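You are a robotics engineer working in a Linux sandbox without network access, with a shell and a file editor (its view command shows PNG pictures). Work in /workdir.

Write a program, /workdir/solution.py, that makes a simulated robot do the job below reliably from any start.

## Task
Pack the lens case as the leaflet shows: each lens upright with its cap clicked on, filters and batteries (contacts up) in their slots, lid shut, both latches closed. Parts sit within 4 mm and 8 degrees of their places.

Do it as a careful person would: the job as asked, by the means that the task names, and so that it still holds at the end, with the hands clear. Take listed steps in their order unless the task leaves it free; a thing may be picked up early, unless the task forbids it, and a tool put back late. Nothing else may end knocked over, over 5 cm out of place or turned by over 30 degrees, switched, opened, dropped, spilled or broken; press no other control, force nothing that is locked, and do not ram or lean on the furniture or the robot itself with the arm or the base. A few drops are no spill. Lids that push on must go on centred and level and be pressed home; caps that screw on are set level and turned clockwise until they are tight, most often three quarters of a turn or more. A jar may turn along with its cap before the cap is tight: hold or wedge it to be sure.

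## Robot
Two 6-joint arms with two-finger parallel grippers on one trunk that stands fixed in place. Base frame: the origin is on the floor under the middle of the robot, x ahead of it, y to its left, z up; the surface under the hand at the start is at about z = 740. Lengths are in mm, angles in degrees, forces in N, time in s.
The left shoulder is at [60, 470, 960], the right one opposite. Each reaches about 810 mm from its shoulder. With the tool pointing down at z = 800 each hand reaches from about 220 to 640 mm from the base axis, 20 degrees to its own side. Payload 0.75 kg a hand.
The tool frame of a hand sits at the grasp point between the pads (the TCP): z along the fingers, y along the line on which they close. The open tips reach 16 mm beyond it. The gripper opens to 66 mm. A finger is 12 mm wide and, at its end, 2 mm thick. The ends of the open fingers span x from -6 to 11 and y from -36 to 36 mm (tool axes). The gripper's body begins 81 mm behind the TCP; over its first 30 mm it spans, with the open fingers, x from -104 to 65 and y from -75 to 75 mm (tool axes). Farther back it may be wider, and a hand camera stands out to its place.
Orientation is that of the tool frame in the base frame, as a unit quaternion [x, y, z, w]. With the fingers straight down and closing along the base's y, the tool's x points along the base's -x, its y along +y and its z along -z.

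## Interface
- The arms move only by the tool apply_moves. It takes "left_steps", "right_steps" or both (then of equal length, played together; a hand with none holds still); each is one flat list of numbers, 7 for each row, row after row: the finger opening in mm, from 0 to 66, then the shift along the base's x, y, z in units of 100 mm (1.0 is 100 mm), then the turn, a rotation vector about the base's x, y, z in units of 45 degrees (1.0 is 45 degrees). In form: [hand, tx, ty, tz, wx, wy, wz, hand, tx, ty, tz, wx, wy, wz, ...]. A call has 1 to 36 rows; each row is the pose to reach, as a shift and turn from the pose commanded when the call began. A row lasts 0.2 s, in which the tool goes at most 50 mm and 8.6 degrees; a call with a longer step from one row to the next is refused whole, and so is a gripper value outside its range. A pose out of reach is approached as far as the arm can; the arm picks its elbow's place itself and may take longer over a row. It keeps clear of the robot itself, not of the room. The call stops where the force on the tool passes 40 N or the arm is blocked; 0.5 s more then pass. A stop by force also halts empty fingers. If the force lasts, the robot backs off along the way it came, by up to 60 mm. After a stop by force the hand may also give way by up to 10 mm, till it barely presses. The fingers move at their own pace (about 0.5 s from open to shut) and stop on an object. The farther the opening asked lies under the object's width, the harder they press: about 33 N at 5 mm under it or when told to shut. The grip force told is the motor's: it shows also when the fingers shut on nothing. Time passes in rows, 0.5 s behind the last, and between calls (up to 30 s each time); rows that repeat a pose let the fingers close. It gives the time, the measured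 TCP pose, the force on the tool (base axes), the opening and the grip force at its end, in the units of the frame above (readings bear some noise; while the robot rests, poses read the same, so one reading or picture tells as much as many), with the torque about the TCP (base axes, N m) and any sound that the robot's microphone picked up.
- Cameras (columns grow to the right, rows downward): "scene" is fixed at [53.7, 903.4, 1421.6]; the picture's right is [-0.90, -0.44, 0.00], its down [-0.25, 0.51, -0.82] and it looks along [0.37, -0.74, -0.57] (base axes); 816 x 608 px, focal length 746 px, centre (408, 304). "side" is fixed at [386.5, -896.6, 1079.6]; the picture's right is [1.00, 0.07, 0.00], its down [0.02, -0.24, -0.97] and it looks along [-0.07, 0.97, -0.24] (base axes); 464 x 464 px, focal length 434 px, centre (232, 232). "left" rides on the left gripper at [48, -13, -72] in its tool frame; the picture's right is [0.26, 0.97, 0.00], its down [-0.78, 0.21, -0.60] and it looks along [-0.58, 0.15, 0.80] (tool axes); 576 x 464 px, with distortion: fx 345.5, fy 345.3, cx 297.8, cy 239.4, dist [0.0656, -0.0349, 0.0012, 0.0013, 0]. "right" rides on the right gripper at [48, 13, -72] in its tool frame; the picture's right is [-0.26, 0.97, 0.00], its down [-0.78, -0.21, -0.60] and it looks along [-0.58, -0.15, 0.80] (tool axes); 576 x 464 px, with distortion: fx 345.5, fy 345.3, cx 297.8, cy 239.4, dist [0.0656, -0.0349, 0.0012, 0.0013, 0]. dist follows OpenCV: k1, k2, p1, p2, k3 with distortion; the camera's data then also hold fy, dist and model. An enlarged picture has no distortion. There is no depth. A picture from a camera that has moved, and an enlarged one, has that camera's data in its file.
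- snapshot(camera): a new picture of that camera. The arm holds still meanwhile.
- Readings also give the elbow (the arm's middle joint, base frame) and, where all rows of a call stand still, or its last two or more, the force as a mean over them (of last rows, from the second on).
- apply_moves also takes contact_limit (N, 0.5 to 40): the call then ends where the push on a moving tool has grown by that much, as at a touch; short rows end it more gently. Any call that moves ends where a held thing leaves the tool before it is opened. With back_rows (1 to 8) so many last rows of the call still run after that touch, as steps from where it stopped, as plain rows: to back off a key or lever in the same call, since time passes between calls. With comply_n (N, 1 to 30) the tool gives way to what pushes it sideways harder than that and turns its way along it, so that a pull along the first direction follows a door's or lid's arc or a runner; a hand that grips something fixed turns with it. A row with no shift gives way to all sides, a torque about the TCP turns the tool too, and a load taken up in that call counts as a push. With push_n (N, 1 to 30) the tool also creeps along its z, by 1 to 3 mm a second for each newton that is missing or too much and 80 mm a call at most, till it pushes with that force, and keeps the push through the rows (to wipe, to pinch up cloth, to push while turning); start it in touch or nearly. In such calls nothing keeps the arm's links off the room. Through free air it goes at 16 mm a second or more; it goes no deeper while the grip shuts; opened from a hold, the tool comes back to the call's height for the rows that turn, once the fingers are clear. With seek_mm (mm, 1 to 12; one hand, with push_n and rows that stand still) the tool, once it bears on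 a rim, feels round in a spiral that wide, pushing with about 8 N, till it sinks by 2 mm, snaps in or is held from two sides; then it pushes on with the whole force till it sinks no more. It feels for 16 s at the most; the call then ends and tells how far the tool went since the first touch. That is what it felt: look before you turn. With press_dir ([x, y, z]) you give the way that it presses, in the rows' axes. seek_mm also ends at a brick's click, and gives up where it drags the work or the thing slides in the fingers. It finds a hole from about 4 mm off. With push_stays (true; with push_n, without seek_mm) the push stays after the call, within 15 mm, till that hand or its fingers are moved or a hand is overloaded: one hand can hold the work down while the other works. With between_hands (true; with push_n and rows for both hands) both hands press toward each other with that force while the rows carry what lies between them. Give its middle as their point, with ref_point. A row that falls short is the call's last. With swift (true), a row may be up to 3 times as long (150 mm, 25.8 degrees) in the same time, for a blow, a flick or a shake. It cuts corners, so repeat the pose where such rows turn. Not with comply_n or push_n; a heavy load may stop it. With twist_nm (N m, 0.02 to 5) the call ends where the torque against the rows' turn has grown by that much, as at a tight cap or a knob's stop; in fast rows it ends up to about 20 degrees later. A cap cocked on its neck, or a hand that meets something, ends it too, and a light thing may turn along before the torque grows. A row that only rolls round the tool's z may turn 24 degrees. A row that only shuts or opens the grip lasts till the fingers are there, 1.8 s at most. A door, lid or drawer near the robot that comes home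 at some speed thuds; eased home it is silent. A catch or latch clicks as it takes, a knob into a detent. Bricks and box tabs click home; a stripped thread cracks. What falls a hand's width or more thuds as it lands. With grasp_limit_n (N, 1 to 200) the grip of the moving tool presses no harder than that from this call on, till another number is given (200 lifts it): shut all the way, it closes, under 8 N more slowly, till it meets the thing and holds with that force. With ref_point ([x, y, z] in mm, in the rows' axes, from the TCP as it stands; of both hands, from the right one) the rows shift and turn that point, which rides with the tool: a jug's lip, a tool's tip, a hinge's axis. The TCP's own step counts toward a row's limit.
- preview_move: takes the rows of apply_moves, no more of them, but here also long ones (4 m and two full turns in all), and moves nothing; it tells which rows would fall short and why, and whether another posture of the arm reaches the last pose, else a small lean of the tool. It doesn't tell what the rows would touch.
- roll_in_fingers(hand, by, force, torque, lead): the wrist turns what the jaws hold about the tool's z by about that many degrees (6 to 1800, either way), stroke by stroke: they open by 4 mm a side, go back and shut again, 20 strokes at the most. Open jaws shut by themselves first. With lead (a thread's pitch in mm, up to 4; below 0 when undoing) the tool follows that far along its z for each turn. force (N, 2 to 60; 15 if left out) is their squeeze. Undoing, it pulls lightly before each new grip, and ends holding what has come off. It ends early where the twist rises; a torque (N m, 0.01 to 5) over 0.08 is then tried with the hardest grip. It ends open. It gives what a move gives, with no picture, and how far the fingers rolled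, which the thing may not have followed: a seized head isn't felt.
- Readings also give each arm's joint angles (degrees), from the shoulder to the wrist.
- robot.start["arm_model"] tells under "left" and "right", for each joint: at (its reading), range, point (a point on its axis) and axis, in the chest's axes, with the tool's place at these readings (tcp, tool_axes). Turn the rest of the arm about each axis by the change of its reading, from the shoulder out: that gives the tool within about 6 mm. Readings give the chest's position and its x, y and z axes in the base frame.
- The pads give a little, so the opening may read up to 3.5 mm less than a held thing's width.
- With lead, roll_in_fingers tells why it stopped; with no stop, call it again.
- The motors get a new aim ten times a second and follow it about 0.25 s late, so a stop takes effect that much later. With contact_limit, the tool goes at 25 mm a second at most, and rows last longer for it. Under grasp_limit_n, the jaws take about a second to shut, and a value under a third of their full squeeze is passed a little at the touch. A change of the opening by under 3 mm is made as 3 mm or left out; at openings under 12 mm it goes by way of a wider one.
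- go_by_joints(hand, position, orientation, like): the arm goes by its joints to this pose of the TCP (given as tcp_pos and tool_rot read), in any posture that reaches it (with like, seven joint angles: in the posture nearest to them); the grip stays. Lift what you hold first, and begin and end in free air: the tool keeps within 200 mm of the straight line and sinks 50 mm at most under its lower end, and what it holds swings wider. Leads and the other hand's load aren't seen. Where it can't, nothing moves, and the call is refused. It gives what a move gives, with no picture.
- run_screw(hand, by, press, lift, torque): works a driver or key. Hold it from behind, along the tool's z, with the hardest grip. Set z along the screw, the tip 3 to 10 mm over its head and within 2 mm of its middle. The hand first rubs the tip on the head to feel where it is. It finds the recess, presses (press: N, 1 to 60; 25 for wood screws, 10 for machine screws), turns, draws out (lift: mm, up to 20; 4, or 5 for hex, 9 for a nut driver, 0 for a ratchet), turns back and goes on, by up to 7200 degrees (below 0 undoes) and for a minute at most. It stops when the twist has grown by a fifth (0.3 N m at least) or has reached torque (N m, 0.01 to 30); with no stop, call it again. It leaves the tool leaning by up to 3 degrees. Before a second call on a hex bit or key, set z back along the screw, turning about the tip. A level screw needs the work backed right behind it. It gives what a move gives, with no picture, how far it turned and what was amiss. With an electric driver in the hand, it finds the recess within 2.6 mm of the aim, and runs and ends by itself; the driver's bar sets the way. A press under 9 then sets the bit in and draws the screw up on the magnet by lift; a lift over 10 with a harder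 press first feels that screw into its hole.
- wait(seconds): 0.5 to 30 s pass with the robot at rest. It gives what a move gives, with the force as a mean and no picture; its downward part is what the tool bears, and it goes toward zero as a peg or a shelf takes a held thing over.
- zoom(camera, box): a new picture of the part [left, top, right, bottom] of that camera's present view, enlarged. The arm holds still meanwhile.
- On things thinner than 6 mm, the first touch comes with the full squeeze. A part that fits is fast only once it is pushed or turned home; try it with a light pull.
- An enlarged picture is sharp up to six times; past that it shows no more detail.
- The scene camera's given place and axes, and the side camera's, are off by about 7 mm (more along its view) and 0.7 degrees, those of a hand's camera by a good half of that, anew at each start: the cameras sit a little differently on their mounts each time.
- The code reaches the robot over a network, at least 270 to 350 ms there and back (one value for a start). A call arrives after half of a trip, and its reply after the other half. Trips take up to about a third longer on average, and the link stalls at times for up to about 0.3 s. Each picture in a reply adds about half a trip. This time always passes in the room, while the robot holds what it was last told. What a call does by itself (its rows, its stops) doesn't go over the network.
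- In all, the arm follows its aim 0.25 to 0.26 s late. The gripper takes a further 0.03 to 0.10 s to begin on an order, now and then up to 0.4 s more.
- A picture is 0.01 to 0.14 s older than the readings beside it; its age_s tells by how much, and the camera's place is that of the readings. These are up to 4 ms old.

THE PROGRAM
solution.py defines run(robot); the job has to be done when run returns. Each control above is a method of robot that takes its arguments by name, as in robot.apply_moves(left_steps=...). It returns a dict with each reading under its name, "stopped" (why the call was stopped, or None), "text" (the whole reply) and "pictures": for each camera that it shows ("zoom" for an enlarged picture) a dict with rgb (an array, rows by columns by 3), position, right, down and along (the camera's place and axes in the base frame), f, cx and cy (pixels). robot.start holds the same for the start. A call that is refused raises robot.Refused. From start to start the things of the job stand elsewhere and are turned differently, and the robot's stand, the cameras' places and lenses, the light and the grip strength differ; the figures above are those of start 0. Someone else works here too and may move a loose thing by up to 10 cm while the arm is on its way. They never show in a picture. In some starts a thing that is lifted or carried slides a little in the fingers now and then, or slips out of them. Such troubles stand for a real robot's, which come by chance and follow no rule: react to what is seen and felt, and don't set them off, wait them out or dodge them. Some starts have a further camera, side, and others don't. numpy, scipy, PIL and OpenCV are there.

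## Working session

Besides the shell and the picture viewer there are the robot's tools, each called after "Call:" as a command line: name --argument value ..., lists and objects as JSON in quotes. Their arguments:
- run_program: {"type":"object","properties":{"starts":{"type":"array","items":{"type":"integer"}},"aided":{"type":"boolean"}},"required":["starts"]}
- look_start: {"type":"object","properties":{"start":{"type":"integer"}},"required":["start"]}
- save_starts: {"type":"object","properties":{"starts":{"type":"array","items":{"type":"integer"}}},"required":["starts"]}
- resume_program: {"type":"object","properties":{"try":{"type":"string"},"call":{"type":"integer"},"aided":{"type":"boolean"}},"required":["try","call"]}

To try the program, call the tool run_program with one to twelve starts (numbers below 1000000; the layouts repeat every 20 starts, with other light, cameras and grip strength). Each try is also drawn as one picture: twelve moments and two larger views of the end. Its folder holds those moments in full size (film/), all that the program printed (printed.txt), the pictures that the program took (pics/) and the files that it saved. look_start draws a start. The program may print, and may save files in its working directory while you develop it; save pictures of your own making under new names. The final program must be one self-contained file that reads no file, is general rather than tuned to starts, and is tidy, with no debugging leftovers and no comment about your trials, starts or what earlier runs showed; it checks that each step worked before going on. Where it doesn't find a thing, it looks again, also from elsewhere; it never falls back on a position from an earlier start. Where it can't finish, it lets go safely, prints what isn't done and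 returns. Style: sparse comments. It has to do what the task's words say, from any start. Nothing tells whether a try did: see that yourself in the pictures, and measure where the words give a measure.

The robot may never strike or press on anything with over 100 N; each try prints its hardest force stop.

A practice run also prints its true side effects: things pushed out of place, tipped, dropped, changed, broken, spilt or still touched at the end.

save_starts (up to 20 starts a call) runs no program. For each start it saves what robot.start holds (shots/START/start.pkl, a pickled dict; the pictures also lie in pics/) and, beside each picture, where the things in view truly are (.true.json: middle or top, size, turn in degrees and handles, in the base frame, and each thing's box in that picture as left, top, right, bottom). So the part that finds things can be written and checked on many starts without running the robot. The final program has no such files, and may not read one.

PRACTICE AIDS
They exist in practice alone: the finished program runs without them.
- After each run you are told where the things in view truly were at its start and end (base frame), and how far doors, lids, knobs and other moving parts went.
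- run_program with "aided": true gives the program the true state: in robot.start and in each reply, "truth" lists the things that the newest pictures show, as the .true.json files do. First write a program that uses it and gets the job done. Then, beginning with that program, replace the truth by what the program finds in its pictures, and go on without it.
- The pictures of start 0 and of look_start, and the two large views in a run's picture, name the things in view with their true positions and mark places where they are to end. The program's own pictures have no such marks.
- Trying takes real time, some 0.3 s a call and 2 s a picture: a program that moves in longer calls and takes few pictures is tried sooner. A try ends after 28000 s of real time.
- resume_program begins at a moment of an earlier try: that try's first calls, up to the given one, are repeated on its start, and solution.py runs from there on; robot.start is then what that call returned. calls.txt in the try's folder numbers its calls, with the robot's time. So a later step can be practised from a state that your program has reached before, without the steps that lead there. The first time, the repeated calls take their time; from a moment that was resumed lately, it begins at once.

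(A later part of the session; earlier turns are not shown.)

Call:
run_program --starts '[1000,1001,1002,1003,1004,1005,1006,1007,1008,1009,1010,1011]'

```text
start 1000: the program ran to its end; ended at 1053 s after 432 calls; force stops 0; side effects: none; picture: runs/034_start1000/film.png
truly, at the start (base frame, mm): wide lens middle [431.0, 207.0, 776.0], turned 0.0 degrees; normal lens middle [518.0, 407.0, 779.0], turned 146.0 degrees; portrait lens middle [525.0, 245.0, 782.0], turned -90.0 degrees; long lens middle [284.0, 255.0, 785.0], turned -52.0 degrees; amber filter middle [330.0, -245.0, 778.0], turned -90.0 degrees; daylight filter middle [330.0, -295.0, 778.0], turned -90.0 degrees; dense filter middle [330.0, -195.0, 778.0], turned -90.0 degrees; camera battery middle [379.0, 277.0, 779.0], turned 100.0 degrees; camera battery middle [393.0, 346.0, 779.0], turned 111.0 degrees; wide lens cap middle [341.0, -344.0, 756.0], turned 3.0 degrees; normal lens cap middle [580.0, -304.0, 753.0], turned -13.0 degrees; portrait lens cap middle [477.0, -200.0, 756.0], turned -156.0 degrees; long lens cap middle [430.0, -300.0, 756.0], turned -90.0 degrees; left case latch middle [287.0, 105.0, 780.0], turned to 75.0 degrees (shut 0.0, open 75.0); lens case middle [399.0, 20.0, 773.0], turned -90.0 degrees; lens case lid middle [552.0, 20.0, 882.0], turned to 100.0 degrees (shut 0.0, open 100.0)
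truly, at the end (base frame, mm): wide lens middle [433.0, 122.0, 784.0], turned 79.0 degrees; normal lens middle [434.0, 60.0, 787.0], turned 13.0 degrees; portrait lens middle [434.0, -7.0, 790.0], turned -122.0 degrees; long lens middle [434.0, -81.0, 793.0], turned 76.0 degrees; amber filter middle [356.0, 133.0, 784.0], turned 90.0 degrees; daylight filter middle [355.0, 90.0, 784.0], turned 90.0 degrees; dense filter middle [355.0, 47.0, 784.0], turned 90.0 degrees; camera battery middle [355.0, -20.0, 787.0], turned -90.0 degrees; camera battery middle [354.0, -79.0, 787.0], turned -90.0 degrees; wide lens cap middle [433.0, 122.0, 812.0], turned -53.0 degrees; normal lens cap middle [434.0, 60.0, 818.0], turned 31.0 degrees; portrait lens cap middle [434.0, -7.0, 824.0], turned 41.0 degrees; long lens cap middle [434.0, -81.0, 830.0], turned 58.0 degrees; left case latch middle [308.0, 105.0, 795.0], turned to -0.0 degrees (shut 0.0, open 75.0); right case latch middle [308.0, -65.0, 795.0], turned to -0.0 degrees (shut 0.0, open 75.0); leaflet middle [691.0, 380.0, 873.0], turned -92.0 degrees
truly, parts that move: left case latch turns from 0 (shut) to 75 (open) degrees: 75 at the start, -0 to 75 on the way, -0 at the end; lens case lid turns from 0 (shut) to 100 (open) degrees: 100 at the start, -0 to 100 on the way, -0 at the end; right case latch turns from 0 (shut) to 75 (open) degrees: 75 at the start, -0 to 75 on the way, -0 at the end
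The case is packed, shut and latched.

start 1001: the program ran to its end; ended at 1159 s after 468 calls; force stops 0; side effects: none; picture: runs/034_start1001/film.png
truly, at the start (base frame, mm): wide lens middle [426.0, 212.0, 776.0], turned 165.0 degrees; normal lens middle [541.0, 480.0, 764.0], turned -6.0 degrees; portrait lens middle [557.0, 290.0, 782.0], turned 94.0 degrees; long lens middle [437.0, 335.0, 785.0], turned 149.0 degrees; amber filter middle [330.0, -245.0, 778.0], turned -90.0 degrees; daylight filter middle [330.0, -295.0, 778.0], turned -90.0 degrees; dense filter middle [330.0, -195.0, 778.0], turned -90.0 degrees; camera battery middle [316.0, 294.0, 779.0], turned -25.0 degrees; camera battery middle [302.0, 378.0, 779.0], turned 167.0 degrees; wide lens cap middle [430.0, -378.0, 756.0], turned 90.0 degrees; normal lens cap middle [411.0, -182.0, 756.0], turned 37.0 degrees; portrait lens cap middle [539.0, -163.0, 756.0], turned -177.0 degrees; long lens cap middle [477.0, -267.0, 756.0], turned 97.0 degrees; right case latch middle [287.0, -65.0, 780.0], turned to 75.0 degrees (shut 0.0, open 75.0); left case latch middle [287.0, 105.0, 780.0], turned to 75.0 degrees (shut 0.0, open 75.0); lens case lid middle [552.0, 20.0, 882.0], turned to 100.0 degrees (shut 0.0, open 100.0)
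truly, at the end (base frame, mm): wide lens middle [431.0, 123.0, 784.0], turned 146.0 degrees; normal lens middle [432.0, 62.0, 787.0], turned -22.0 degrees; portrait lens middle [434.0, -7.0, 790.0], turned 86.0 degrees; long lens middle [433.0, -82.0, 793.0], turned -91.0 degrees; amber filter middle [355.0, 132.0, 784.0], turned 90.0 degrees; daylight filter middle [356.0, 89.0, 784.0], turned 90.0 degrees; dense filter middle [356.0, 48.0, 784.0], turned 90.0 degrees; camera battery middle [356.0, -80.0, 787.0], turned 90.0 degrees; camera battery middle [355.0, -20.0, 787.0], turned -90.0 degrees; wide lens cap middle [431.0, 123.0, 812.0], turned -59.0 degrees; normal lens cap middle [432.0, 62.0, 818.0], turned -47.0 degrees; portrait lens cap middle [434.0, -7.0, 824.0], turned 89.0 degrees; long lens cap middle [433.0, -82.0, 830.0], turned 44.0 degrees; right case latch middle [307.0, -65.0, 795.0], turned to -0.0 degrees (shut 0.0, open 75.0); left case latch middle [307.0, 105.0, 795.0], turned to -0.0 degrees (shut 0.0, open 75.0); white lead middle [640.0, -276.0, 743.0]
truly, parts that move: right case latch turns from 0 (shut) to 75 (open) degrees: 75 at the start, -0 to 75 on the way, -0 at the end; left case latch turns from 0 (shut) to 75 (open) degrees: 75 at the start, -0 to 75 on the way, -0 at the end; lens case lid turns from 0 (shut) to 100 (open) degrees: 100 at the start, -0 to 100 on the way, -0 at the end
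The case is packed, shut and latched.

start 1002: the program ran to its end; ended at 1051 s after 428 calls; force stops 0; side effects: none; picture: runs/034_start1002/film.png
truly, at the start (base frame, mm): wide lens middle [293.0, 234.0, 776.0], turned 47.0 degrees; normal lens middle [313.0, 399.0, 779.0], turned -170.0 degrees; portrait lens middle [416.0, 224.0, 782.0], turned -16.0 degrees; long lens middle [425.0, 345.0, 785.0], turned -90.0 degrees; amber filter middle [330.0, -245.0, 778.0], turned -90.0 degrees; daylight filter middle [330.0, -295.0, 778.0], turned -90.0 degrees; dense filter middle [330.0, -195.0, 778.0], turned -90.0 degrees; camera battery middle [502.0, 371.0, 779.0], turned 161.0 degrees; camera battery middle [331.0, 317.0, 779.0], turned -132.0 degrees; wide lens cap middle [544.0, -366.0, 756.0], turned 66.0 degrees; normal lens cap middle [407.0, -189.0, 756.0], turned -75.0 degrees; portrait lens cap middle [573.0, -190.0, 756.0], turned 158.0 degrees; long lens cap middle [444.0, -327.0, 756.0], turned -147.0 degrees; left case latch middle [287.0, 105.0, 780.0], turned to 75.0 degrees (shut 0.0, open 75.0); lens case middle [399.0, 20.0, 773.0], turned -90.0 degrees; lens case lid middle [552.0, 20.0, 882.0], turned to 100.0 degrees (shut 0.0, open 100.0)
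truly, at the end (base frame, mm): wide lens middle [432.0, 121.0, 784.0], turned -144.0 degrees; normal lens middle [432.0, 60.0, 787.0], turned 28.0 degrees; portrait lens middle [433.0, -7.0, 790.0], turned 105.0 degrees; long lens middle [434.0, -81.0, 793.0], turned 11.0 degrees; amber filter middle [355.0, 132.0, 784.0], turned 89.0 degrees; daylight filter middle [354.0, 89.0, 784.0], turned 90.0 degrees; dense filter middle [355.0, 47.0, 784.0], turned 90.0 degrees; camera battery middle [354.0, -19.0, 787.0], turned 90.0 degrees; camera battery middle [355.0, -80.0, 787.0], turned -90.0 degrees; normal lens cap middle [432.0, 60.0, 818.0], turned -166.0 degrees; portrait lens cap middle [433.0, -7.0, 824.0], turned 116.0 degrees; long lens cap middle [434.0, -81.0, 830.0], turned -1.0 degrees; right case latch middle [307.0, -65.0, 795.0], turned to -0.0 degrees (shut 0.0, open 75.0); left case latch middle [307.0, 105.0, 795.0], turned to -0.0 degrees (shut 0.0, open 75.0); white lead middle [640.0, -276.0, 743.0]
truly, parts that move: left case latch turns from 0 (shut) to 75 (open) degrees: 75 at the start, -0 to 75 on the way, -0 at the end; lens case lid turns from 0 (shut) to 100 (open) degrees: 100 at the start, -0 to 100 on the way, -0 at the end; right case latch turns from 0 (shut) to 75 (open) degrees: 75 at the start, -0 to 75 on the way, -0 at the end
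The case is packed, shut and latched.

start 1003: the program ran to its end; ended at 1098 s after 444 calls; force stops 0; side effects: none; picture: runs/034_start1003/film.png
truly, at the start (base frame, mm): wide lens middle [425.0, 245.0, 776.0], turned -90.0 degrees; normal lens middle [528.0, 388.0, 779.0], turned 26.0 degrees; portrait lens middle [504.0, 213.0, 782.0], turned 6.0 degrees; long lens middle [442.0, 393.0, 785.0], turned -23.0 degrees; amber filter middle [330.0, -245.0, 778.0], turned -90.0 degrees; daylight filter middle [330.0, -295.0, 778.0], turned -90.0 degrees; dense filter middle [330.0, -195.0, 778.0], turned -90.0 degrees; camera battery middle [293.0, 380.0, 779.0], turned 167.0 degrees; camera battery middle [373.0, 259.0, 779.0], turned 0.0 degrees; wide lens cap middle [347.0, -372.0, 756.0], turned -110.0 degrees; normal lens cap middle [442.0, -175.0, 756.0], turned 34.0 degrees; portrait lens cap middle [525.0, -205.0, 756.0], turned -90.0 degrees; long lens cap middle [504.0, -300.0, 756.0], turned 5.0 degrees; left case latch middle [287.0, 105.0, 780.0], turned to 75.0 degrees (shut 0.0, open 75.0); right case latch middle [287.0, -65.0, 780.0], turned to 75.0 degrees (shut 0.0, open 75.0); lens case middle [399.0, 20.0, 773.0], turned -90.0 degrees
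truly, at the end (base frame, mm): wide lens middle [434.0, 123.0, 784.0], turned 68.0 degrees; normal lens middle [433.0, 61.0, 787.0], turned -6.0 degrees; portrait lens middle [432.0, -8.0, 790.0], turned 80.0 degrees; long lens middle [433.0, -82.0, 793.0], turned 152.0 degrees; amber filter middle [356.0, 131.0, 784.0], turned 90.0 degrees; daylight filter middle [354.0, 89.0, 784.0], turned 90.0 degrees; dense filter middle [354.0, 48.0, 784.0], turned 90.0 degrees; camera battery middle [356.0, -81.0, 787.0], turned -90.0 degrees; camera battery middle [354.0, -19.0, 787.0], turned 90.0 degrees; wide lens cap middle [434.0, 123.0, 812.0], turned 123.0 degrees; normal lens cap middle [433.0, 61.0, 818.0], turned -49.0 degrees; portrait lens cap middle [432.0, -8.0, 824.0], turned 172.0 degrees; long lens cap middle [433.0, -82.0, 830.0], turned -69.0 degrees; right case latch middle [307.0, -65.0, 795.0], turned to -0.0 degrees (shut 0.0, open 75.0); left case latch middle [307.0, 105.0, 795.0], turned to -0.0 degrees (shut 0.0, open 75.0); leaflet middle [692.0, 392.0, 873.0], turned -87.0 degrees
truly, parts that move: left case latch turns from 0 (shut) to 75 (open) degrees: 75 at the start, -0 to 75 on the way, -0 at the end; right case latch turns from 0 (shut) to 75 (open) degrees: 75 at the start, -0 to 75 on the way, -0 at the end; lens case lid turns from 0 (shut) to 100 (open) degrees: 100 at the start, -0 to 100 on the way, -0 at the end
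The case is packed, shut and latched.

start 1004: the program ran to its end; ended at 1195 s after 491 calls; force stops 0; side effects: none; picture: runs/034_start1004/film.png
truly, at the start (base frame, mm): wide lens middle [559.0, 367.0, 776.0], turned 43.0 degrees; normal lens middle [308.0, 412.0, 779.0], turned 48.0 degrees; portrait lens middle [525.0, 245.0, 782.0], turned -90.0 degrees; long lens middle [425.0, 345.0, 785.0], turned -90.0 degrees; amber filter middle [330.0, -245.0, 778.0], turned -90.0 degrees; daylight filter middle [330.0, -295.0, 778.0], turned -90.0 degrees; dense filter middle [330.0, -195.0, 778.0], turned -90.0 degrees; camera battery middle [237.0, 270.0, 750.0], turned 16.0 degrees; camera battery middle [506.0, 297.0, 779.0], turned 93.0 degrees; wide lens cap middle [525.0, -300.0, 756.0], turned -90.0 degrees; normal lens cap middle [531.0, -366.0, 756.0], turned 162.0 degrees; portrait lens cap middle [558.0, -202.0, 756.0], turned -113.0 degrees; long lens cap middle [420.0, -351.0, 756.0], turned 104.0 degrees; left case latch middle [287.0, 105.0, 780.0], turned to 75.0 degrees (shut 0.0, open 75.0); right case latch middle [287.0, -65.0, 780.0], turned to 75.0 degrees (shut 0.0, open 75.0); lens case middle [399.0, 20.0, 773.0], turned -90.0 degrees
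truly, at the end (base frame, mm): wide lens middle [434.0, 122.0, 784.0], turned 38.0 degrees; normal lens middle [432.0, 59.0, 787.0], turned -100.0 degrees; portrait lens middle [432.0, -8.0, 790.0], turned -17.0 degrees; long lens middle [434.0, -81.0, 793.0], turned 18.0 degrees; amber filter middle [354.0, 131.0, 784.0], turned 90.0 degrees; daylight filter middle [355.0, 89.0, 784.0], turned 90.0 degrees; dense filter middle [355.0, 46.0, 784.0], turned 90.0 degrees; camera battery middle [355.0, -80.0, 787.0], turned 90.0 degrees; camera battery middle [354.0, -20.0, 787.0], turned 90.0 degrees; wide lens cap middle [434.0, 122.0, 812.0], turned 52.0 degrees; normal lens cap middle [432.0, 59.0, 818.0], turned 11.0 degrees; portrait lens cap middle [432.0, -8.0, 824.0], turned 149.0 degrees; long lens cap middle [434.0, -81.0, 830.0], turned -114.0 degrees; right case latch middle [307.0, -66.0, 795.0], turned to -0.0 degrees (shut 0.0, open 75.0); left case latch middle [307.0, 104.0, 795.0], turned to -0.0 degrees (shut 0.0, open 75.0); white lead middle [640.0, -276.0, 743.0]
truly, parts that move: left case latch turns from 0 (shut) to 75 (open) degrees: 75 at the start, -0 to 75 on the way, -0 at the end; right case latch turns from 0 (shut) to 75 (open) degrees: 75 at the start, -0 to 75 on the way, -0 at the end; lens case lid turns from 0 (shut) to 100 (open) degrees: 100 at the start, -0 to 100 on the way, -0 at the end
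The case is packed, shut and latched.

start 1005: the program ran to its end; ended at 1162 s after 488 calls; force stops 0; side effects: none; picture: runs/034_start1005/film.png
truly, at the start (base frame, mm): wide lens middle [552.0, 341.0, 776.0], turned 175.0 degrees; normal lens middle [501.0, 473.0, 764.0], turned 1.0 degrees; portrait lens middle [545.0, 272.0, 782.0], turned -101.0 degrees; long lens middle [419.0, 329.0, 785.0], turned -105.0 degrees; amber filter middle [330.0, -245.0, 778.0], turned -90.0 degrees; daylight filter middle [330.0, -295.0, 778.0], turned -90.0 degrees; dense filter middle [330.0, -195.0, 778.0], turned -90.0 degrees; camera battery middle [297.0, 269.0, 779.0], turned 70.0 degrees; camera battery middle [300.0, 373.0, 779.0], turned -141.0 degrees; wide lens cap middle [339.0, -348.0, 756.0], turned 69.0 degrees; normal lens cap middle [445.0, -169.0, 756.0], turned 98.0 degrees; portrait lens cap middle [577.0, -313.0, 754.0], turned -158.0 degrees; long lens cap middle [477.0, -305.0, 756.0], turned -11.0 degrees; left case latch middle [287.0, 105.0, 780.0], turned to 75.0 degrees (shut 0.0, open 75.0); lens case middle [399.0, 20.0, 773.0], turned -90.0 degrees; lens case lid middle [552.0, 20.0, 882.0], turned to 100.0 degrees (shut 0.0, open 100.0)
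truly, at the end (base frame, mm): wide lens middle [433.0, 121.0, 784.0], turned -146.0 degrees; normal lens middle [434.0, 59.0, 787.0], turned 2.0 degrees; portrait lens middle [433.0, -9.0, 790.0], turned -121.0 degrees; long lens middle [435.0, -82.0, 793.0], turned 94.0 degrees; amber filter middle [356.0, 131.0, 784.0], turned 90.0 degrees; daylight filter middle [355.0, 89.0, 784.0], turned 90.0 degrees; dense filter middle [355.0, 46.0, 784.0], turned -90.0 degrees; portrait lens cap middle [433.0, -9.0, 824.0], turned -126.0 degrees; long lens cap middle [435.0, -82.0, 830.0], turned -177.0 degrees; right case latch middle [308.0, -66.0, 795.0], turned to -0.0 degrees (shut 0.0, open 75.0); left case latch middle [307.0, 104.0, 795.0], turned to -0.0 degrees (shut 0.0, open 75.0); leaflet middle [699.0, 409.0, 873.0], turned -91.0 degrees; white lead middle [640.0, -276.0, 743.0]
truly, parts that move: left case latch turns from 0 (shut) to 75 (open) degrees: 75 at the start, -0 to 75 on the way, -0 at the end; lens case lid turns from 0 (shut) to 100 (open) degrees: 100 at the start, -0 to 100 on the way, -0 at the end; right case latch turns from 0 (shut) to 75 (open) degrees: 75 at the start, -0 to 75 on the way, -0 at the end
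The case is packed, shut and latched.

start 1006: the program ran to its end; ended at 1248 s after 502 calls; force stops 0; side effects: none; picture: runs/034_start1006/film.png
truly, at the start (base frame, mm): wide lens middle [367.0, 296.0, 776.0], turned -112.0 degrees; normal lens middle [452.0, 289.0, 779.0], turned -108.0 degrees; portrait lens middle [555.0, 313.0, 782.0], turned 100.0 degrees; long lens middle [495.0, 436.0, 785.0], turned 82.0 degrees; amber filter middle [330.0, -195.0, 778.0], turned -90.0 degrees; daylight filter middle [330.0, -245.0, 778.0], turned -90.0 degrees; dense filter middle [330.0, -145.0, 778.0], turned -90.0 degrees; camera battery middle [313.0, 430.0, 779.0], turned -92.0 degrees; camera battery middle [228.0, 363.0, 759.0], turned -110.0 degrees; wide lens cap middle [555.0, -220.0, 756.0], turned 73.0 degrees; normal lens cap middle [322.0, -317.0, 756.0], turned 40.0 degrees; portrait lens cap middle [488.0, -136.0, 756.0], turned -18.0 degrees; long lens cap middle [422.0, -257.0, 756.0], turned -166.0 degrees; right case latch middle [287.0, -15.0, 780.0], turned to 75.0 degrees (shut 0.0, open 75.0); left case latch middle [287.0, 155.0, 780.0], turned to 75.0 degrees (shut 0.0, open 75.0); lens case lid middle [552.0, 70.0, 882.0], turned to 100.0 degrees (shut 0.0, open 100.0)
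truly, at the end (base frame, mm): wide lens middle [432.0, 173.0, 784.0], turned 133.0 degrees; normal lens middle [434.0, 111.0, 787.0], turned 55.0 degrees; long lens middle [434.0, -32.0, 793.0], turned -100.0 degrees; amber filter middle [356.0, 182.0, 784.0], turned 90.0 degrees; daylight filter middle [354.0, 139.0, 784.0], turned 90.0 degrees; dense filter middle [355.0, 98.0, 784.0], turned 90.0 degrees; camera battery middle [355.0, 29.0, 787.0], turned 89.0 degrees; camera battery middle [354.0, -31.0, 787.0], turned 90.0 degrees; wide lens cap middle [432.0, 173.0, 812.0], turned 132.0 degrees; normal lens cap middle [434.0, 111.0, 818.0], turned -64.0 degrees; portrait lens cap middle [434.0, 42.0, 824.0], turned -70.0 degrees; long lens cap middle [434.0, -32.0, 830.0], turned 0.0 degrees; right case latch middle [307.0, -15.0, 795.0], turned to -0.0 degrees (shut 0.0, open 75.0); left case latch middle [307.0, 155.0, 795.0], turned to -0.0 degrees (shut 0.0, open 75.0); white lead middle [640.0, -226.0, 743.0]; leaflet middle [724.0, 468.0, 873.0], turned -84.0 degrees
truly, parts that move: right case latch turns from 0 (shut) to 75 (open) degrees: 75 at the start, -0 to 75 on the way, -0 at the end; left case latch turns from 0 (shut) to 75 (open) degrees: 75 at the start, -0 to 75 on the way, -0 at the end; lens case lid turns from 0 (shut) to 100 (open) degrees: 100 at the start, -0 to 100 on the way, -0 at the end
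The case is packed, shut and latched.

start 1007: the program ran to its end; ended at 1280 s after 517 calls; force stops 0; side effects: none; picture: runs/034_start1007/film.png
truly, at the start (base frame, mm): wide lens middle [357.0, 518.0, 762.0], turned 3.0 degrees; normal lens middle [431.0, 527.0, 764.0], turned 2.0 degrees; portrait lens middle [600.0, 328.0, 782.0], turned -76.0 degrees; long lens middle [516.0, 384.0, 785.0], turned 12.0 degrees; amber filter middle [380.0, -195.0, 778.0], turned -90.0 degrees; daylight filter middle [380.0, -245.0, 778.0], turned -90.0 degrees; dense filter middle [380.0, -145.0, 778.0], turned -90.0 degrees; camera battery middle [349.0, 361.0, 779.0], turned 159.0 degrees; camera battery middle [411.0, 390.0, 779.0], turned -18.0 degrees; wide lens cap middle [624.0, -228.0, 755.0], turned 136.0 degrees; normal lens cap middle [469.0, -128.0, 756.0], turned -147.0 degrees; portrait lens cap middle [562.0, -131.0, 756.0], turned -166.0 degrees; long lens cap middle [491.0, -271.0, 756.0], turned 144.0 degrees; left case latch middle [337.0, 155.0, 780.0], turned to 75.0 degrees (shut 0.0, open 75.0); right case latch middle [337.0, -15.0, 780.0], turned to 75.0 degrees (shut 0.0, open 75.0); lens case middle [449.0, 70.0, 773.0], turned -90.0 degrees
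truly, at the end (base frame, mm): wide lens middle [484.0, 172.0, 784.0], turned 116.0 degrees; normal lens middle [484.0, 111.0, 787.0], turned -83.0 degrees; portrait lens middle [484.0, 42.0, 790.0], turned -95.0 degrees; long lens middle [484.0, -33.0, 793.0], turned 103.0 degrees; amber filter middle [405.0, 183.0, 784.0], turned -90.0 degrees; daylight filter middle [406.0, 141.0, 784.0], turned -90.0 degrees; dense filter middle [405.0, 98.0, 784.0], turned 90.0 degrees; camera battery middle [406.0, -31.0, 787.0], turned 89.0 degrees; camera battery middle [405.0, 29.0, 787.0], turned 90.0 degrees; normal lens cap middle [484.0, 111.0, 818.0], turned 138.0 degrees; portrait lens cap middle [484.0, 42.0, 824.0], turned -179.0 degrees; right case latch middle [358.0, -15.0, 795.0], turned to -0.0 degrees (shut 0.0, open 75.0); left case latch middle [358.0, 155.0, 795.0], turned to -0.0 degrees (shut 0.0, open 75.0); white lead middle [690.0, -226.0, 743.0]
truly, parts that move: left case latch turns from 0 (shut) to 75 (open) degrees: 75 at the start, -0 to 75 on the way, -0 at the end; right case latch turns from 0 (shut) to 75 (open) degrees: 75 at the start, -0 to 75 on the way, -0 at the end; lens case lid turns from 0 (shut) to 100 (open) degrees: 100 at the start, -0 to 100 on the way, -0 at the end
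The case is packed, shut and latched.

start 1008: the program ran to its end; ended at 1126 s after 465 calls; force stops 0; side effects: none; picture: runs/034_start1008/film.png
truly, at the start (base frame, mm): wide lens middle [310.0, 476.0, 762.0], turned 177.0 degrees; normal lens middle [514.0, 398.0, 779.0], turned -41.0 degrees; portrait lens middle [511.0, 213.0, 782.0], turned -24.0 degrees; long lens middle [359.0, 314.0, 785.0], turned 89.0 degrees; amber filter middle [330.0, -245.0, 778.0], turned -90.0 degrees; daylight filter middle [330.0, -295.0, 778.0], turned -90.0 degrees; dense filter middle [330.0, -195.0, 778.0], turned -90.0 degrees; camera battery middle [285.0, 283.0, 779.0], turned -90.0 degrees; camera battery middle [287.0, 329.0, 779.0], turned 123.0 degrees; wide lens cap middle [583.0, -341.0, 752.0], turned -87.0 degrees; normal lens cap middle [445.0, -188.0, 756.0], turned 123.0 degrees; portrait lens cap middle [548.0, -239.0, 756.0], turned -140.0 degrees; long lens cap middle [444.0, -315.0, 756.0], turned -136.0 degrees; left case latch middle [287.0, 105.0, 780.0], turned to 75.0 degrees (shut 0.0, open 75.0); lens case lid middle [552.0, 20.0, 882.0], turned to 100.0 degrees (shut 0.0, open 100.0); lens case middle [399.0, 20.0, 773.0], turned -90.0 degrees
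truly, at the end (base frame, mm): wide lens middle [434.0, 122.0, 784.0], turned 47.0 degrees; normal lens middle [433.0, 60.0, 787.0], turned -89.0 degrees; portrait lens middle [433.0, -9.0, 790.0], turned 62.0 degrees; long lens middle [434.0, -82.0, 793.0], turned -73.0 degrees; amber filter middle [355.0, 130.0, 784.0], turned 90.0 degrees; daylight filter middle [355.0, 88.0, 784.0], turned 90.0 degrees; dense filter middle [356.0, 47.0, 784.0], turned 90.0 degrees; camera battery middle [355.0, -81.0, 787.0], turned 90.0 degrees; camera battery middle [354.0, -20.0, 787.0], turned -90.0 degrees; wide lens cap middle [434.0, 122.0, 812.0], turned -42.0 degrees; normal lens cap middle [433.0, 60.0, 818.0], turned 29.0 degrees; portrait lens cap middle [433.0, -9.0, 824.0], turned 176.0 degrees; long lens cap middle [434.0, -82.0, 830.0], turned 104.0 degrees; right case latch middle [307.0, -66.0, 795.0], turned to -0.0 degrees (shut 0.0, open 75.0); left case latch middle [307.0, 104.0, 795.0], turned to -0.0 degrees (shut 0.0, open 75.0); white lead middle [640.0, -276.0, 743.0]
truly, parts that move: left case latch turns from 0 (shut) to 75 (open) degrees: 75 at the start, -0 to 75 on the way, -0 at the end; lens case lid turns from 0 (shut) to 100 (open) degrees: 100 at the start, -0 to 100 on the way, -0 at the end; right case latch turns from 0 (shut) to 75 (open) degrees: 75 at the start, -0 to 75 on the way, -0 at the end
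The case is packed, shut and latched.

start 1009: the program ran to its end; ended at 1018 s after 411 calls; force stops 0; side effects: none; picture: runs/034_start1009/film.png
truly, at the start (base frame, mm): wide lens middle [425.0, 245.0, 776.0], turned -90.0 degrees; normal lens middle [561.0, 358.0, 779.0], turned -167.0 degrees; portrait lens middle [535.0, 275.0, 782.0], turned -131.0 degrees; long lens middle [398.0, 340.0, 785.0], turned -76.0 degrees; amber filter middle [330.0, -245.0, 778.0], turned -90.0 degrees; daylight filter middle [330.0, -295.0, 778.0], turned -90.0 degrees; dense filter middle [330.0, -195.0, 778.0], turned -90.0 degrees; camera battery middle [363.0, 259.0, 779.0], turned 134.0 degrees; camera battery middle [492.0, 371.0, 779.0], turned 42.0 degrees; wide lens cap middle [506.0, -364.0, 756.0], turned 81.0 degrees; normal lens cap middle [436.0, -176.0, 756.0], turned 93.0 degrees; portrait lens cap middle [537.0, -157.0, 756.0], turned 85.0 degrees; long lens cap middle [378.0, -342.0, 756.0], turned -180.0 degrees; left case latch middle [287.0, 105.0, 780.0], turned to 75.0 degrees (shut 0.0, open 75.0); right case latch middle [287.0, -65.0, 780.0], turned to 75.0 degrees (shut 0.0, open 75.0); lens case middle [399.0, 20.0, 773.0], turned -90.0 degrees
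truly, at the end (base frame, mm): wide lens middle [433.0, 122.0, 784.0], turned 67.0 degrees; normal lens middle [433.0, 61.0, 787.0], turned -154.0 degrees; portrait lens middle [434.0, -8.0, 790.0], turned -169.0 degrees; long lens middle [433.0, -81.0, 793.0], turned 119.0 degrees; amber filter middle [354.0, 131.0, 784.0], turned 90.0 degrees; daylight filter middle [355.0, 90.0, 784.0], turned 90.0 degrees; dense filter middle [355.0, 47.0, 784.0], turned 90.0 degrees; camera battery middle [355.0, -19.0, 787.0], turned -90.0 degrees; wide lens cap middle [433.0, 122.0, 812.0], turned -99.0 degrees; normal lens cap middle [433.0, 61.0, 818.0], turned 2.0 degrees; portrait lens cap middle [434.0, -8.0, 824.0], turned -21.0 degrees; long lens cap middle [433.0, -81.0, 830.0], turned 15.0 degrees; right case latch middle [307.0, -65.0, 795.0], turned to -0.0 degrees (shut 0.0, open 75.0); left case latch middle [307.0, 105.0, 795.0], turned to -0.0 degrees (shut 0.0, open 75.0); white lead middle [640.0, -276.0, 743.0]; leaflet middle [736.0, 386.0, 873.0], turned -84.0 degrees
truly, parts that move: left case latch turns from 0 (shut) to 75 (open) degrees: 75 at the start, -0 to 75 on the way, -0 at the end; right case latch turns from 0 (shut) to 75 (open) degrees: 75 at the start, -0 to 75 on the way, -0 at the end; lens case lid turns from 0 (shut) to 100 (open) degrees: 100 at the start, -0 to 100 on the way, -0 at the end
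The case is packed, shut and latched.

start 1010: the program ran to its end; ended at 1187 s after 499 calls; force stops 1, the hardest at 43 N; side effects: none; picture: runs/034_start1010/film.png
truly, at the start (base frame, mm): wide lens middle [358.0, 208.0, 776.0], turned 29.0 degrees; normal lens middle [508.0, 391.0, 779.0], turned -61.0 degrees; portrait lens middle [542.0, 238.0, 782.0], turned -69.0 degrees; long lens middle [418.0, 364.0, 785.0], turned -126.0 degrees; amber filter middle [330.0, -245.0, 778.0], turned -90.0 degrees; daylight filter middle [330.0, -295.0, 778.0], turned -90.0 degrees; dense filter middle [330.0, -195.0, 778.0], turned -90.0 degrees; camera battery middle [360.0, 293.0, 779.0], turned 101.0 degrees; camera battery middle [295.0, 330.0, 779.0], turned 57.0 degrees; wide lens cap middle [417.0, -204.0, 756.0], turned -36.0 degrees; normal lens cap middle [562.0, -371.0, 756.0], turned -89.0 degrees; portrait lens cap middle [525.0, -205.0, 756.0], turned -90.0 degrees; long lens cap middle [446.0, -283.0, 756.0], turned -99.0 degrees; right case latch middle [287.0, -65.0, 780.0], turned to 75.0 degrees (shut 0.0, open 75.0); lens case lid middle [552.0, 20.0, 882.0], turned to 100.0 degrees (shut 0.0, open 100.0); left case latch middle [287.0, 105.0, 780.0], turned to 75.0 degrees (shut 0.0, open 75.0)
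truly, at the end (base frame, mm): wide lens middle [434.0, 124.0, 784.0], turned 132.0 degrees; normal lens middle [434.0, 60.0, 787.0], turned 104.0 degrees; long lens middle [433.0, -82.0, 793.0], turned 54.0 degrees; amber filter middle [356.0, 132.0, 784.0], turned 90.0 degrees; daylight filter middle [355.0, 90.0, 784.0], turned 90.0 degrees; dense filter middle [355.0, 47.0, 784.0], turned 90.0 degrees; camera battery middle [356.0, -80.0, 787.0], turned -90.0 degrees; camera battery middle [354.0, -19.0, 787.0], turned 90.0 degrees; wide lens cap middle [434.0, 124.0, 812.0], turned -141.0 degrees; normal lens cap middle [434.0, 60.0, 818.0], turned -164.0 degrees; portrait lens cap middle [434.0, -7.0, 824.0], turned -152.0 degrees; long lens cap middle [433.0, -82.0, 830.0], turned 46.0 degrees; right case latch middle [307.0, -65.0, 795.0], turned to -0.0 degrees (shut 0.0, open 75.0); left case latch middle [307.0, 105.0, 795.0], turned to -0.0 degrees (shut 0.0, open 75.0); white lead middle [640.0, -276.0, 743.0]
truly, parts that move: right case latch turns from 0 (shut) to 75 (open) degrees: 75 at the start, -0 to 75 on the way, -0 at the end; lens case lid turns from 0 (shut) to 100 (open) degrees: 100 at the start, -0 to 100 on the way, -0 at the end; left case latch turns from 0 (shut) to 75 (open) degrees: 75 at the start, -0 to 75 on the way, -0 at the end
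The case is packed, shut and latched.

start 1011: the program ran to its end; ended at 1221 s after 488 calls; force stops 0; side effects: none; picture: runs/034_start1011/film.png
truly, at the start (base frame, mm): wide lens middle [362.0, 204.0, 776.0], turned -101.0 degrees; normal lens middle [357.0, 440.0, 774.0], turned -153.0 degrees; portrait lens middle [543.0, 401.0, 782.0], turned -160.0 degrees; long lens middle [453.0, 325.0, 785.0], turned -97.0 degrees; amber filter middle [330.0, -245.0, 778.0], turned -90.0 degrees; daylight filter middle [330.0, -295.0, 778.0], turned -90.0 degrees; dense filter middle [330.0, -195.0, 778.0], turned -90.0 degrees; camera battery middle [234.0, 241.0, 750.0], turned -63.0 degrees; camera battery middle [445.0, 396.0, 779.0], turned 166.0 degrees; wide lens cap middle [471.0, -193.0, 756.0], turned -96.0 degrees; normal lens cap middle [393.0, -196.0, 756.0], turned -90.0 degrees; portrait lens cap middle [561.0, -160.0, 756.0], turned -65.0 degrees; long lens cap middle [445.0, -331.0, 756.0], turned 78.0 degrees; lens case lid middle [552.0, 20.0, 882.0], turned to 100.0 degrees (shut 0.0, open 100.0); left case latch middle [287.0, 105.0, 780.0], turned to 75.0 degrees (shut 0.0, open 75.0); lens case middle [399.0, 20.0, 773.0], turned -90.0 degrees
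truly, at the end (base frame, mm): wide lens middle [433.0, 121.0, 784.0], turned 134.0 degrees; normal lens middle [433.0, 61.0, 787.0], turned 169.0 degrees; portrait lens middle [432.0, -6.0, 790.0], turned 72.0 degrees; long lens middle [434.0, -82.0, 793.0], turned 68.0 degrees; amber filter middle [355.0, 131.0, 784.0], turned 90.0 degrees; daylight filter middle [355.0, 88.0, 784.0], turned 90.0 degrees; dense filter middle [355.0, 47.0, 784.0], turned 91.0 degrees; camera battery middle [356.0, -81.0, 787.0], turned 90.0 degrees; wide lens cap middle [433.0, 121.0, 812.0], turned -177.0 degrees; normal lens cap middle [433.0, 61.0, 818.0], turned 141.0 degrees; portrait lens cap middle [432.0, -6.0, 824.0], turned -166.0 degrees; long lens cap middle [434.0, -82.0, 830.0], turned -125.0 degrees; right case latch middle [307.0, -66.0, 795.0], turned to -0.0 degrees (shut 0.0, open 75.0); left case latch middle [307.0, 104.0, 795.0], turned to -0.0 degrees (shut 0.0, open 75.0); white lead middle [640.0, -276.0, 743.0]
truly, parts that move: lens case lid turns from 0 (shut) to 100 (open) degrees: 100 at the start, -0 to 100 on the way, -0 at the end; left case latch turns from 0 (shut) to 75 (open) degrees: 75 at the start, -0 to 75 on the way, -0 at the end; right case latch turns from 0 (shut) to 75 (open) degrees: 75 at the start, -0 to 75 on the way, -0 at the end
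The case is packed, shut and latched.
```

```bash
cd /workdir
cat > tools/endpics.py <<'E'
"""endpics.py NNN k : montage of the k-th last picture of each run"""
import sys,glob,os,numpy as np
from PIL import Image,ImageDraw
runs=sorted(glob.glob(f'/workdir/runs/{sys.argv[1]}_*'));k=int(sys.argv[2]);W,H=480,387
M=Image.new('RGB',(4*W,(len(runs)+3)//4*H))
for i,d in enumerate(runs):
    fs=sorted(glob.glob(d+'/pics/*.png'),key=lambda f:int(os.path.basename(f).split('_')[0]))
    a=np.array(Image.open(fs[-k]).convert('RGB').resize((W,H),Image.LANCZOS))/255
    im=Image.fromarray(np.uint8(255*a**0.75));ImageDraw.Draw(im).text((4,4),d.split('start')[1],fill=(255,0,255));M.paste(im,(i%4*W,i//4*H))
M.save('/workdir/tmp/m.png')
E
python3 tools/endpics.py 034 4
```

```text
(no output)
```

View /workdir/tmp/m.png

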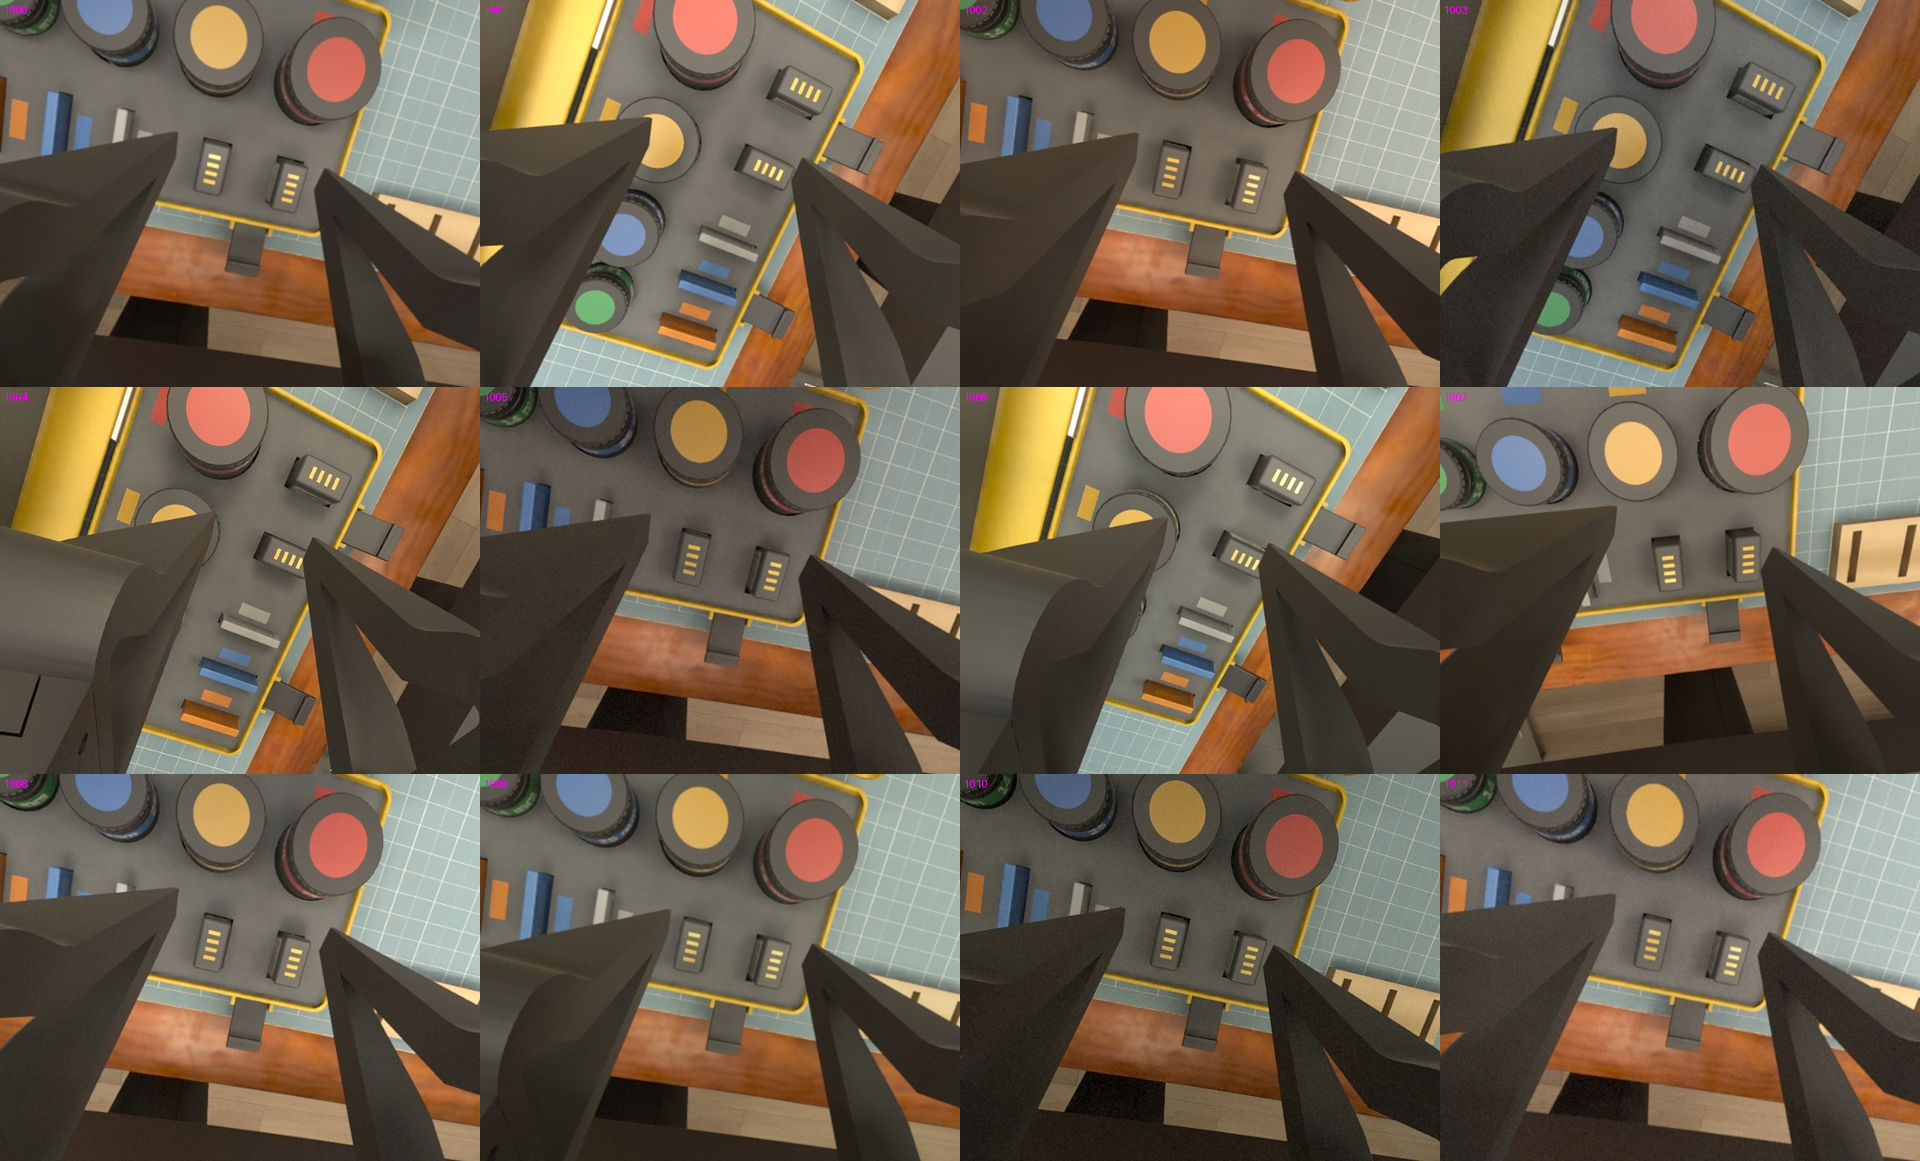

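```bash
cd /workdir; python3 tools/endpics.py 034 5; python3 - <<'E'
from PIL import Image
im=Image.open('/workdir/tmp/m.png');im.resize((1440,871),Image.LANCZOS).save('/workdir/tmp/m.png')
E
for d in runs/034_*; do echo $(basename $d) waits: $(awk '$4=="wait" && $1>4 {printf "%s ",$1}' $d/calls.txt); done; cut -d' ' -f4- runs/034_start1010/calls.txt | sort | uniq -c; ls runs/034_start1010/pics | sed -n '20,23p'
```

```text
034_start1000 waits: 196
034_start1001 waits:
034_start1002 waits:
034_start1003 waits: 321
034_start1004 waits: 402
034_start1005 waits: 101 307
034_start1006 waits: 337
034_start1007 waits: 120
034_start1008 waits: 233 339
034_start1009 waits:
034_start1010 waits: 115 350
034_start1011 waits:
    341 apply_moves
      5 go_by_joints
    149 snapshot
      4 wait
016_left.png
020_right.json
020_right.png
021_right.json
```

View /workdir/tmp/m.png

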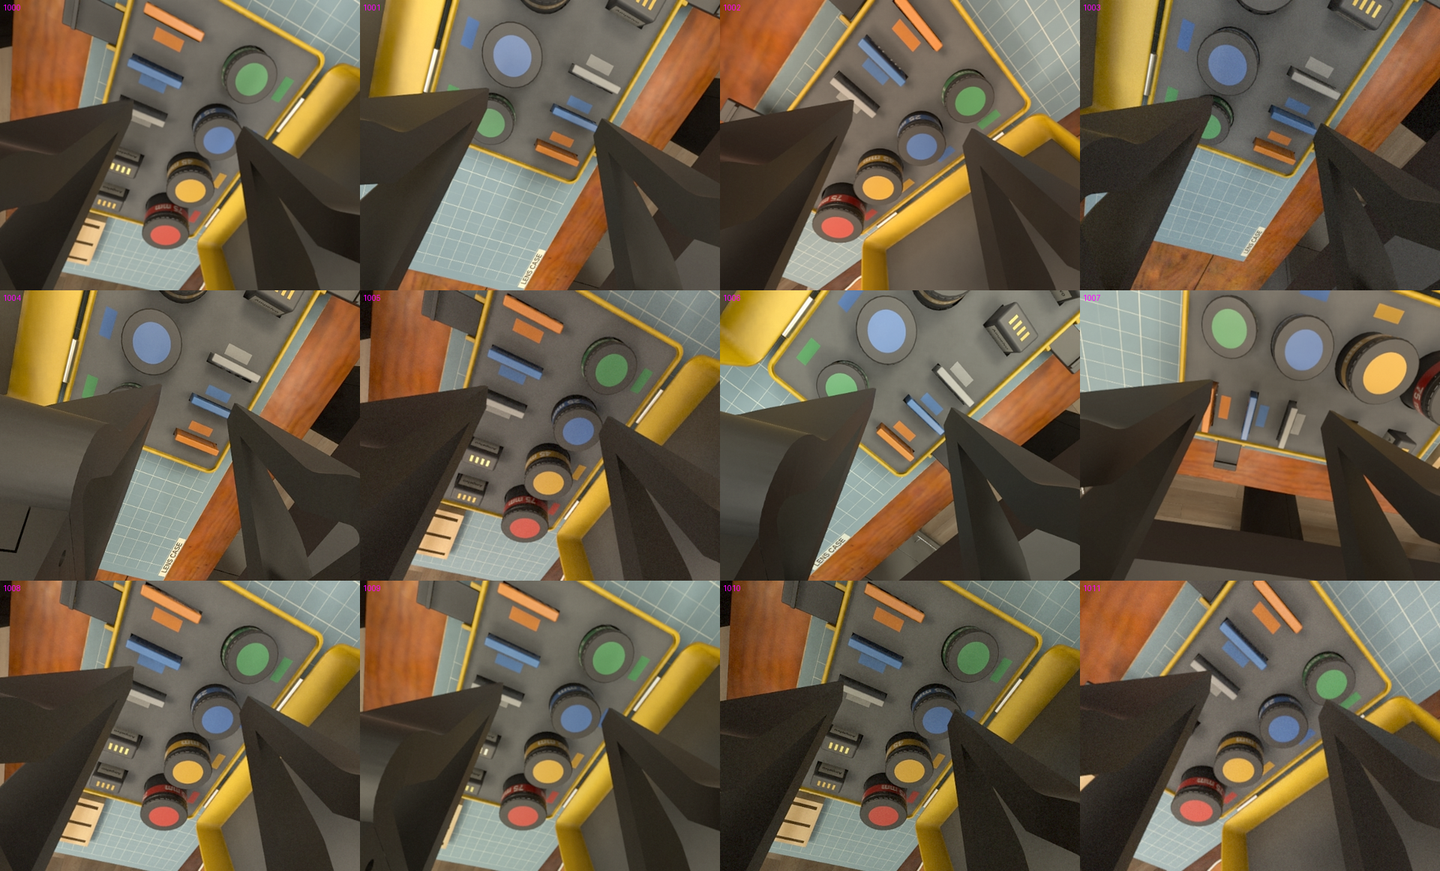

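```bash
cd /workdir; cat > tools/setb.py <<'E'
"""setb.py NNN [starts]: pictures before and after each recovery"""
import sys,glob,os,numpy as np
from PIL import Image,ImageDraw
runs=sorted(glob.glob(f'/workdir/runs/{sys.argv[1]}_*'));W,H=300,242;tiles=[]
for d in runs:
    if sys.argv[2:] and d.split('start')[1] not in sys.argv[2:]: continue
    calls=[l.split() for l in open(d+'/calls.txt') if l.split()[0].isdigit()]
    fs=sorted((f for f in glob.glob(d+'/pics/*.png') if not os.path.basename(f).startswith('000')),key=lambda f:int(os.path.basename(f).split('_')[0]))
    at=dict(zip([int(c[0]) for c in calls if c[3]=='snapshot'],fs))
    for c in calls:
        n=int(c[0])
        if c[3]=='wait' and n>4:
            ks=[max(k for k in at if k<n)]+sorted(k for k in at if k>n)[:2]
            print(d[-4:],n,ks,[(x[0],x[1]) for x in calls if ks[0]<=int(x[0])<=n])
            for k in ks:
                a=np.array(Image.open(at[k]).convert('RGB').resize((W,H),Image.LANCZOS))/255
                im=Image.fromarray(np.uint8(255*a**0.75));ImageDraw.Draw(im).text((4,4),f'{d[-4:]} {k} (w{n})',fill=(255,0,255));tiles.append(im)
M=Image.new('RGB',(6*W,(len(tiles)+5)//6*H))
for i,t in enumerate(tiles): M.paste(t,(i%6*W,i//6*H))
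M.save('/workdir/tmp/m.png')
E
python3 tools/setb.py 034 | cut -c1-170
```

```text
1000 196 [195, 199, 201] [('195', '476.5'), ('196', '478.1')]
1003 321 [317, 323, 326] [('317', '768.4'), ('318', '770.6'), ('319', '787.6'), ('320', '789.0'), ('321', '790.3')]
1004 402 [396, 405, 408] [('396', '945.8'), ('397', '949.0'), ('398', '950.2'), ('399', '952.8'), ('400', '954.0'), ('401', '955.3'), ('402', '956.6')]
1005 101 [97, 103, 106] [('97', '255.9'), ('98', '259.0'), ('99', '260.3'), ('100', '261.5'), ('101', '262.8')]
1005 307 [301, 310, 313] [('301', '710.1'), ('302', '712.9'), ('303', '715.2'), ('304', '717.5'), ('305', '719.0'), ('306', '720.2'), ('307', '721.5')]
1006 337 [335, 339, 341] [('335', '804.1'), ('336', '808.1'), ('337', '809.5')]
1007 120 [119, 123, 125] [('119', '313.8'), ('120', '315.4')]
1008 233 [232, 236, 238] [('232', '564.4'), ('233', '566.0')]
1008 339 [333, 341, 344] [('333', '786.8'), ('334', '788.7'), ('335', '790.7'), ('336', '792.3'), ('337', '809.3'), ('338', '810.5'), ('339', '811.9')]
1010 115 [114, 118, 120] [('114', '290.1'), ('115', '291.7')]
1010 350 [349, 353, 355] [('349', '814.5'), ('350', '816.1')]
```

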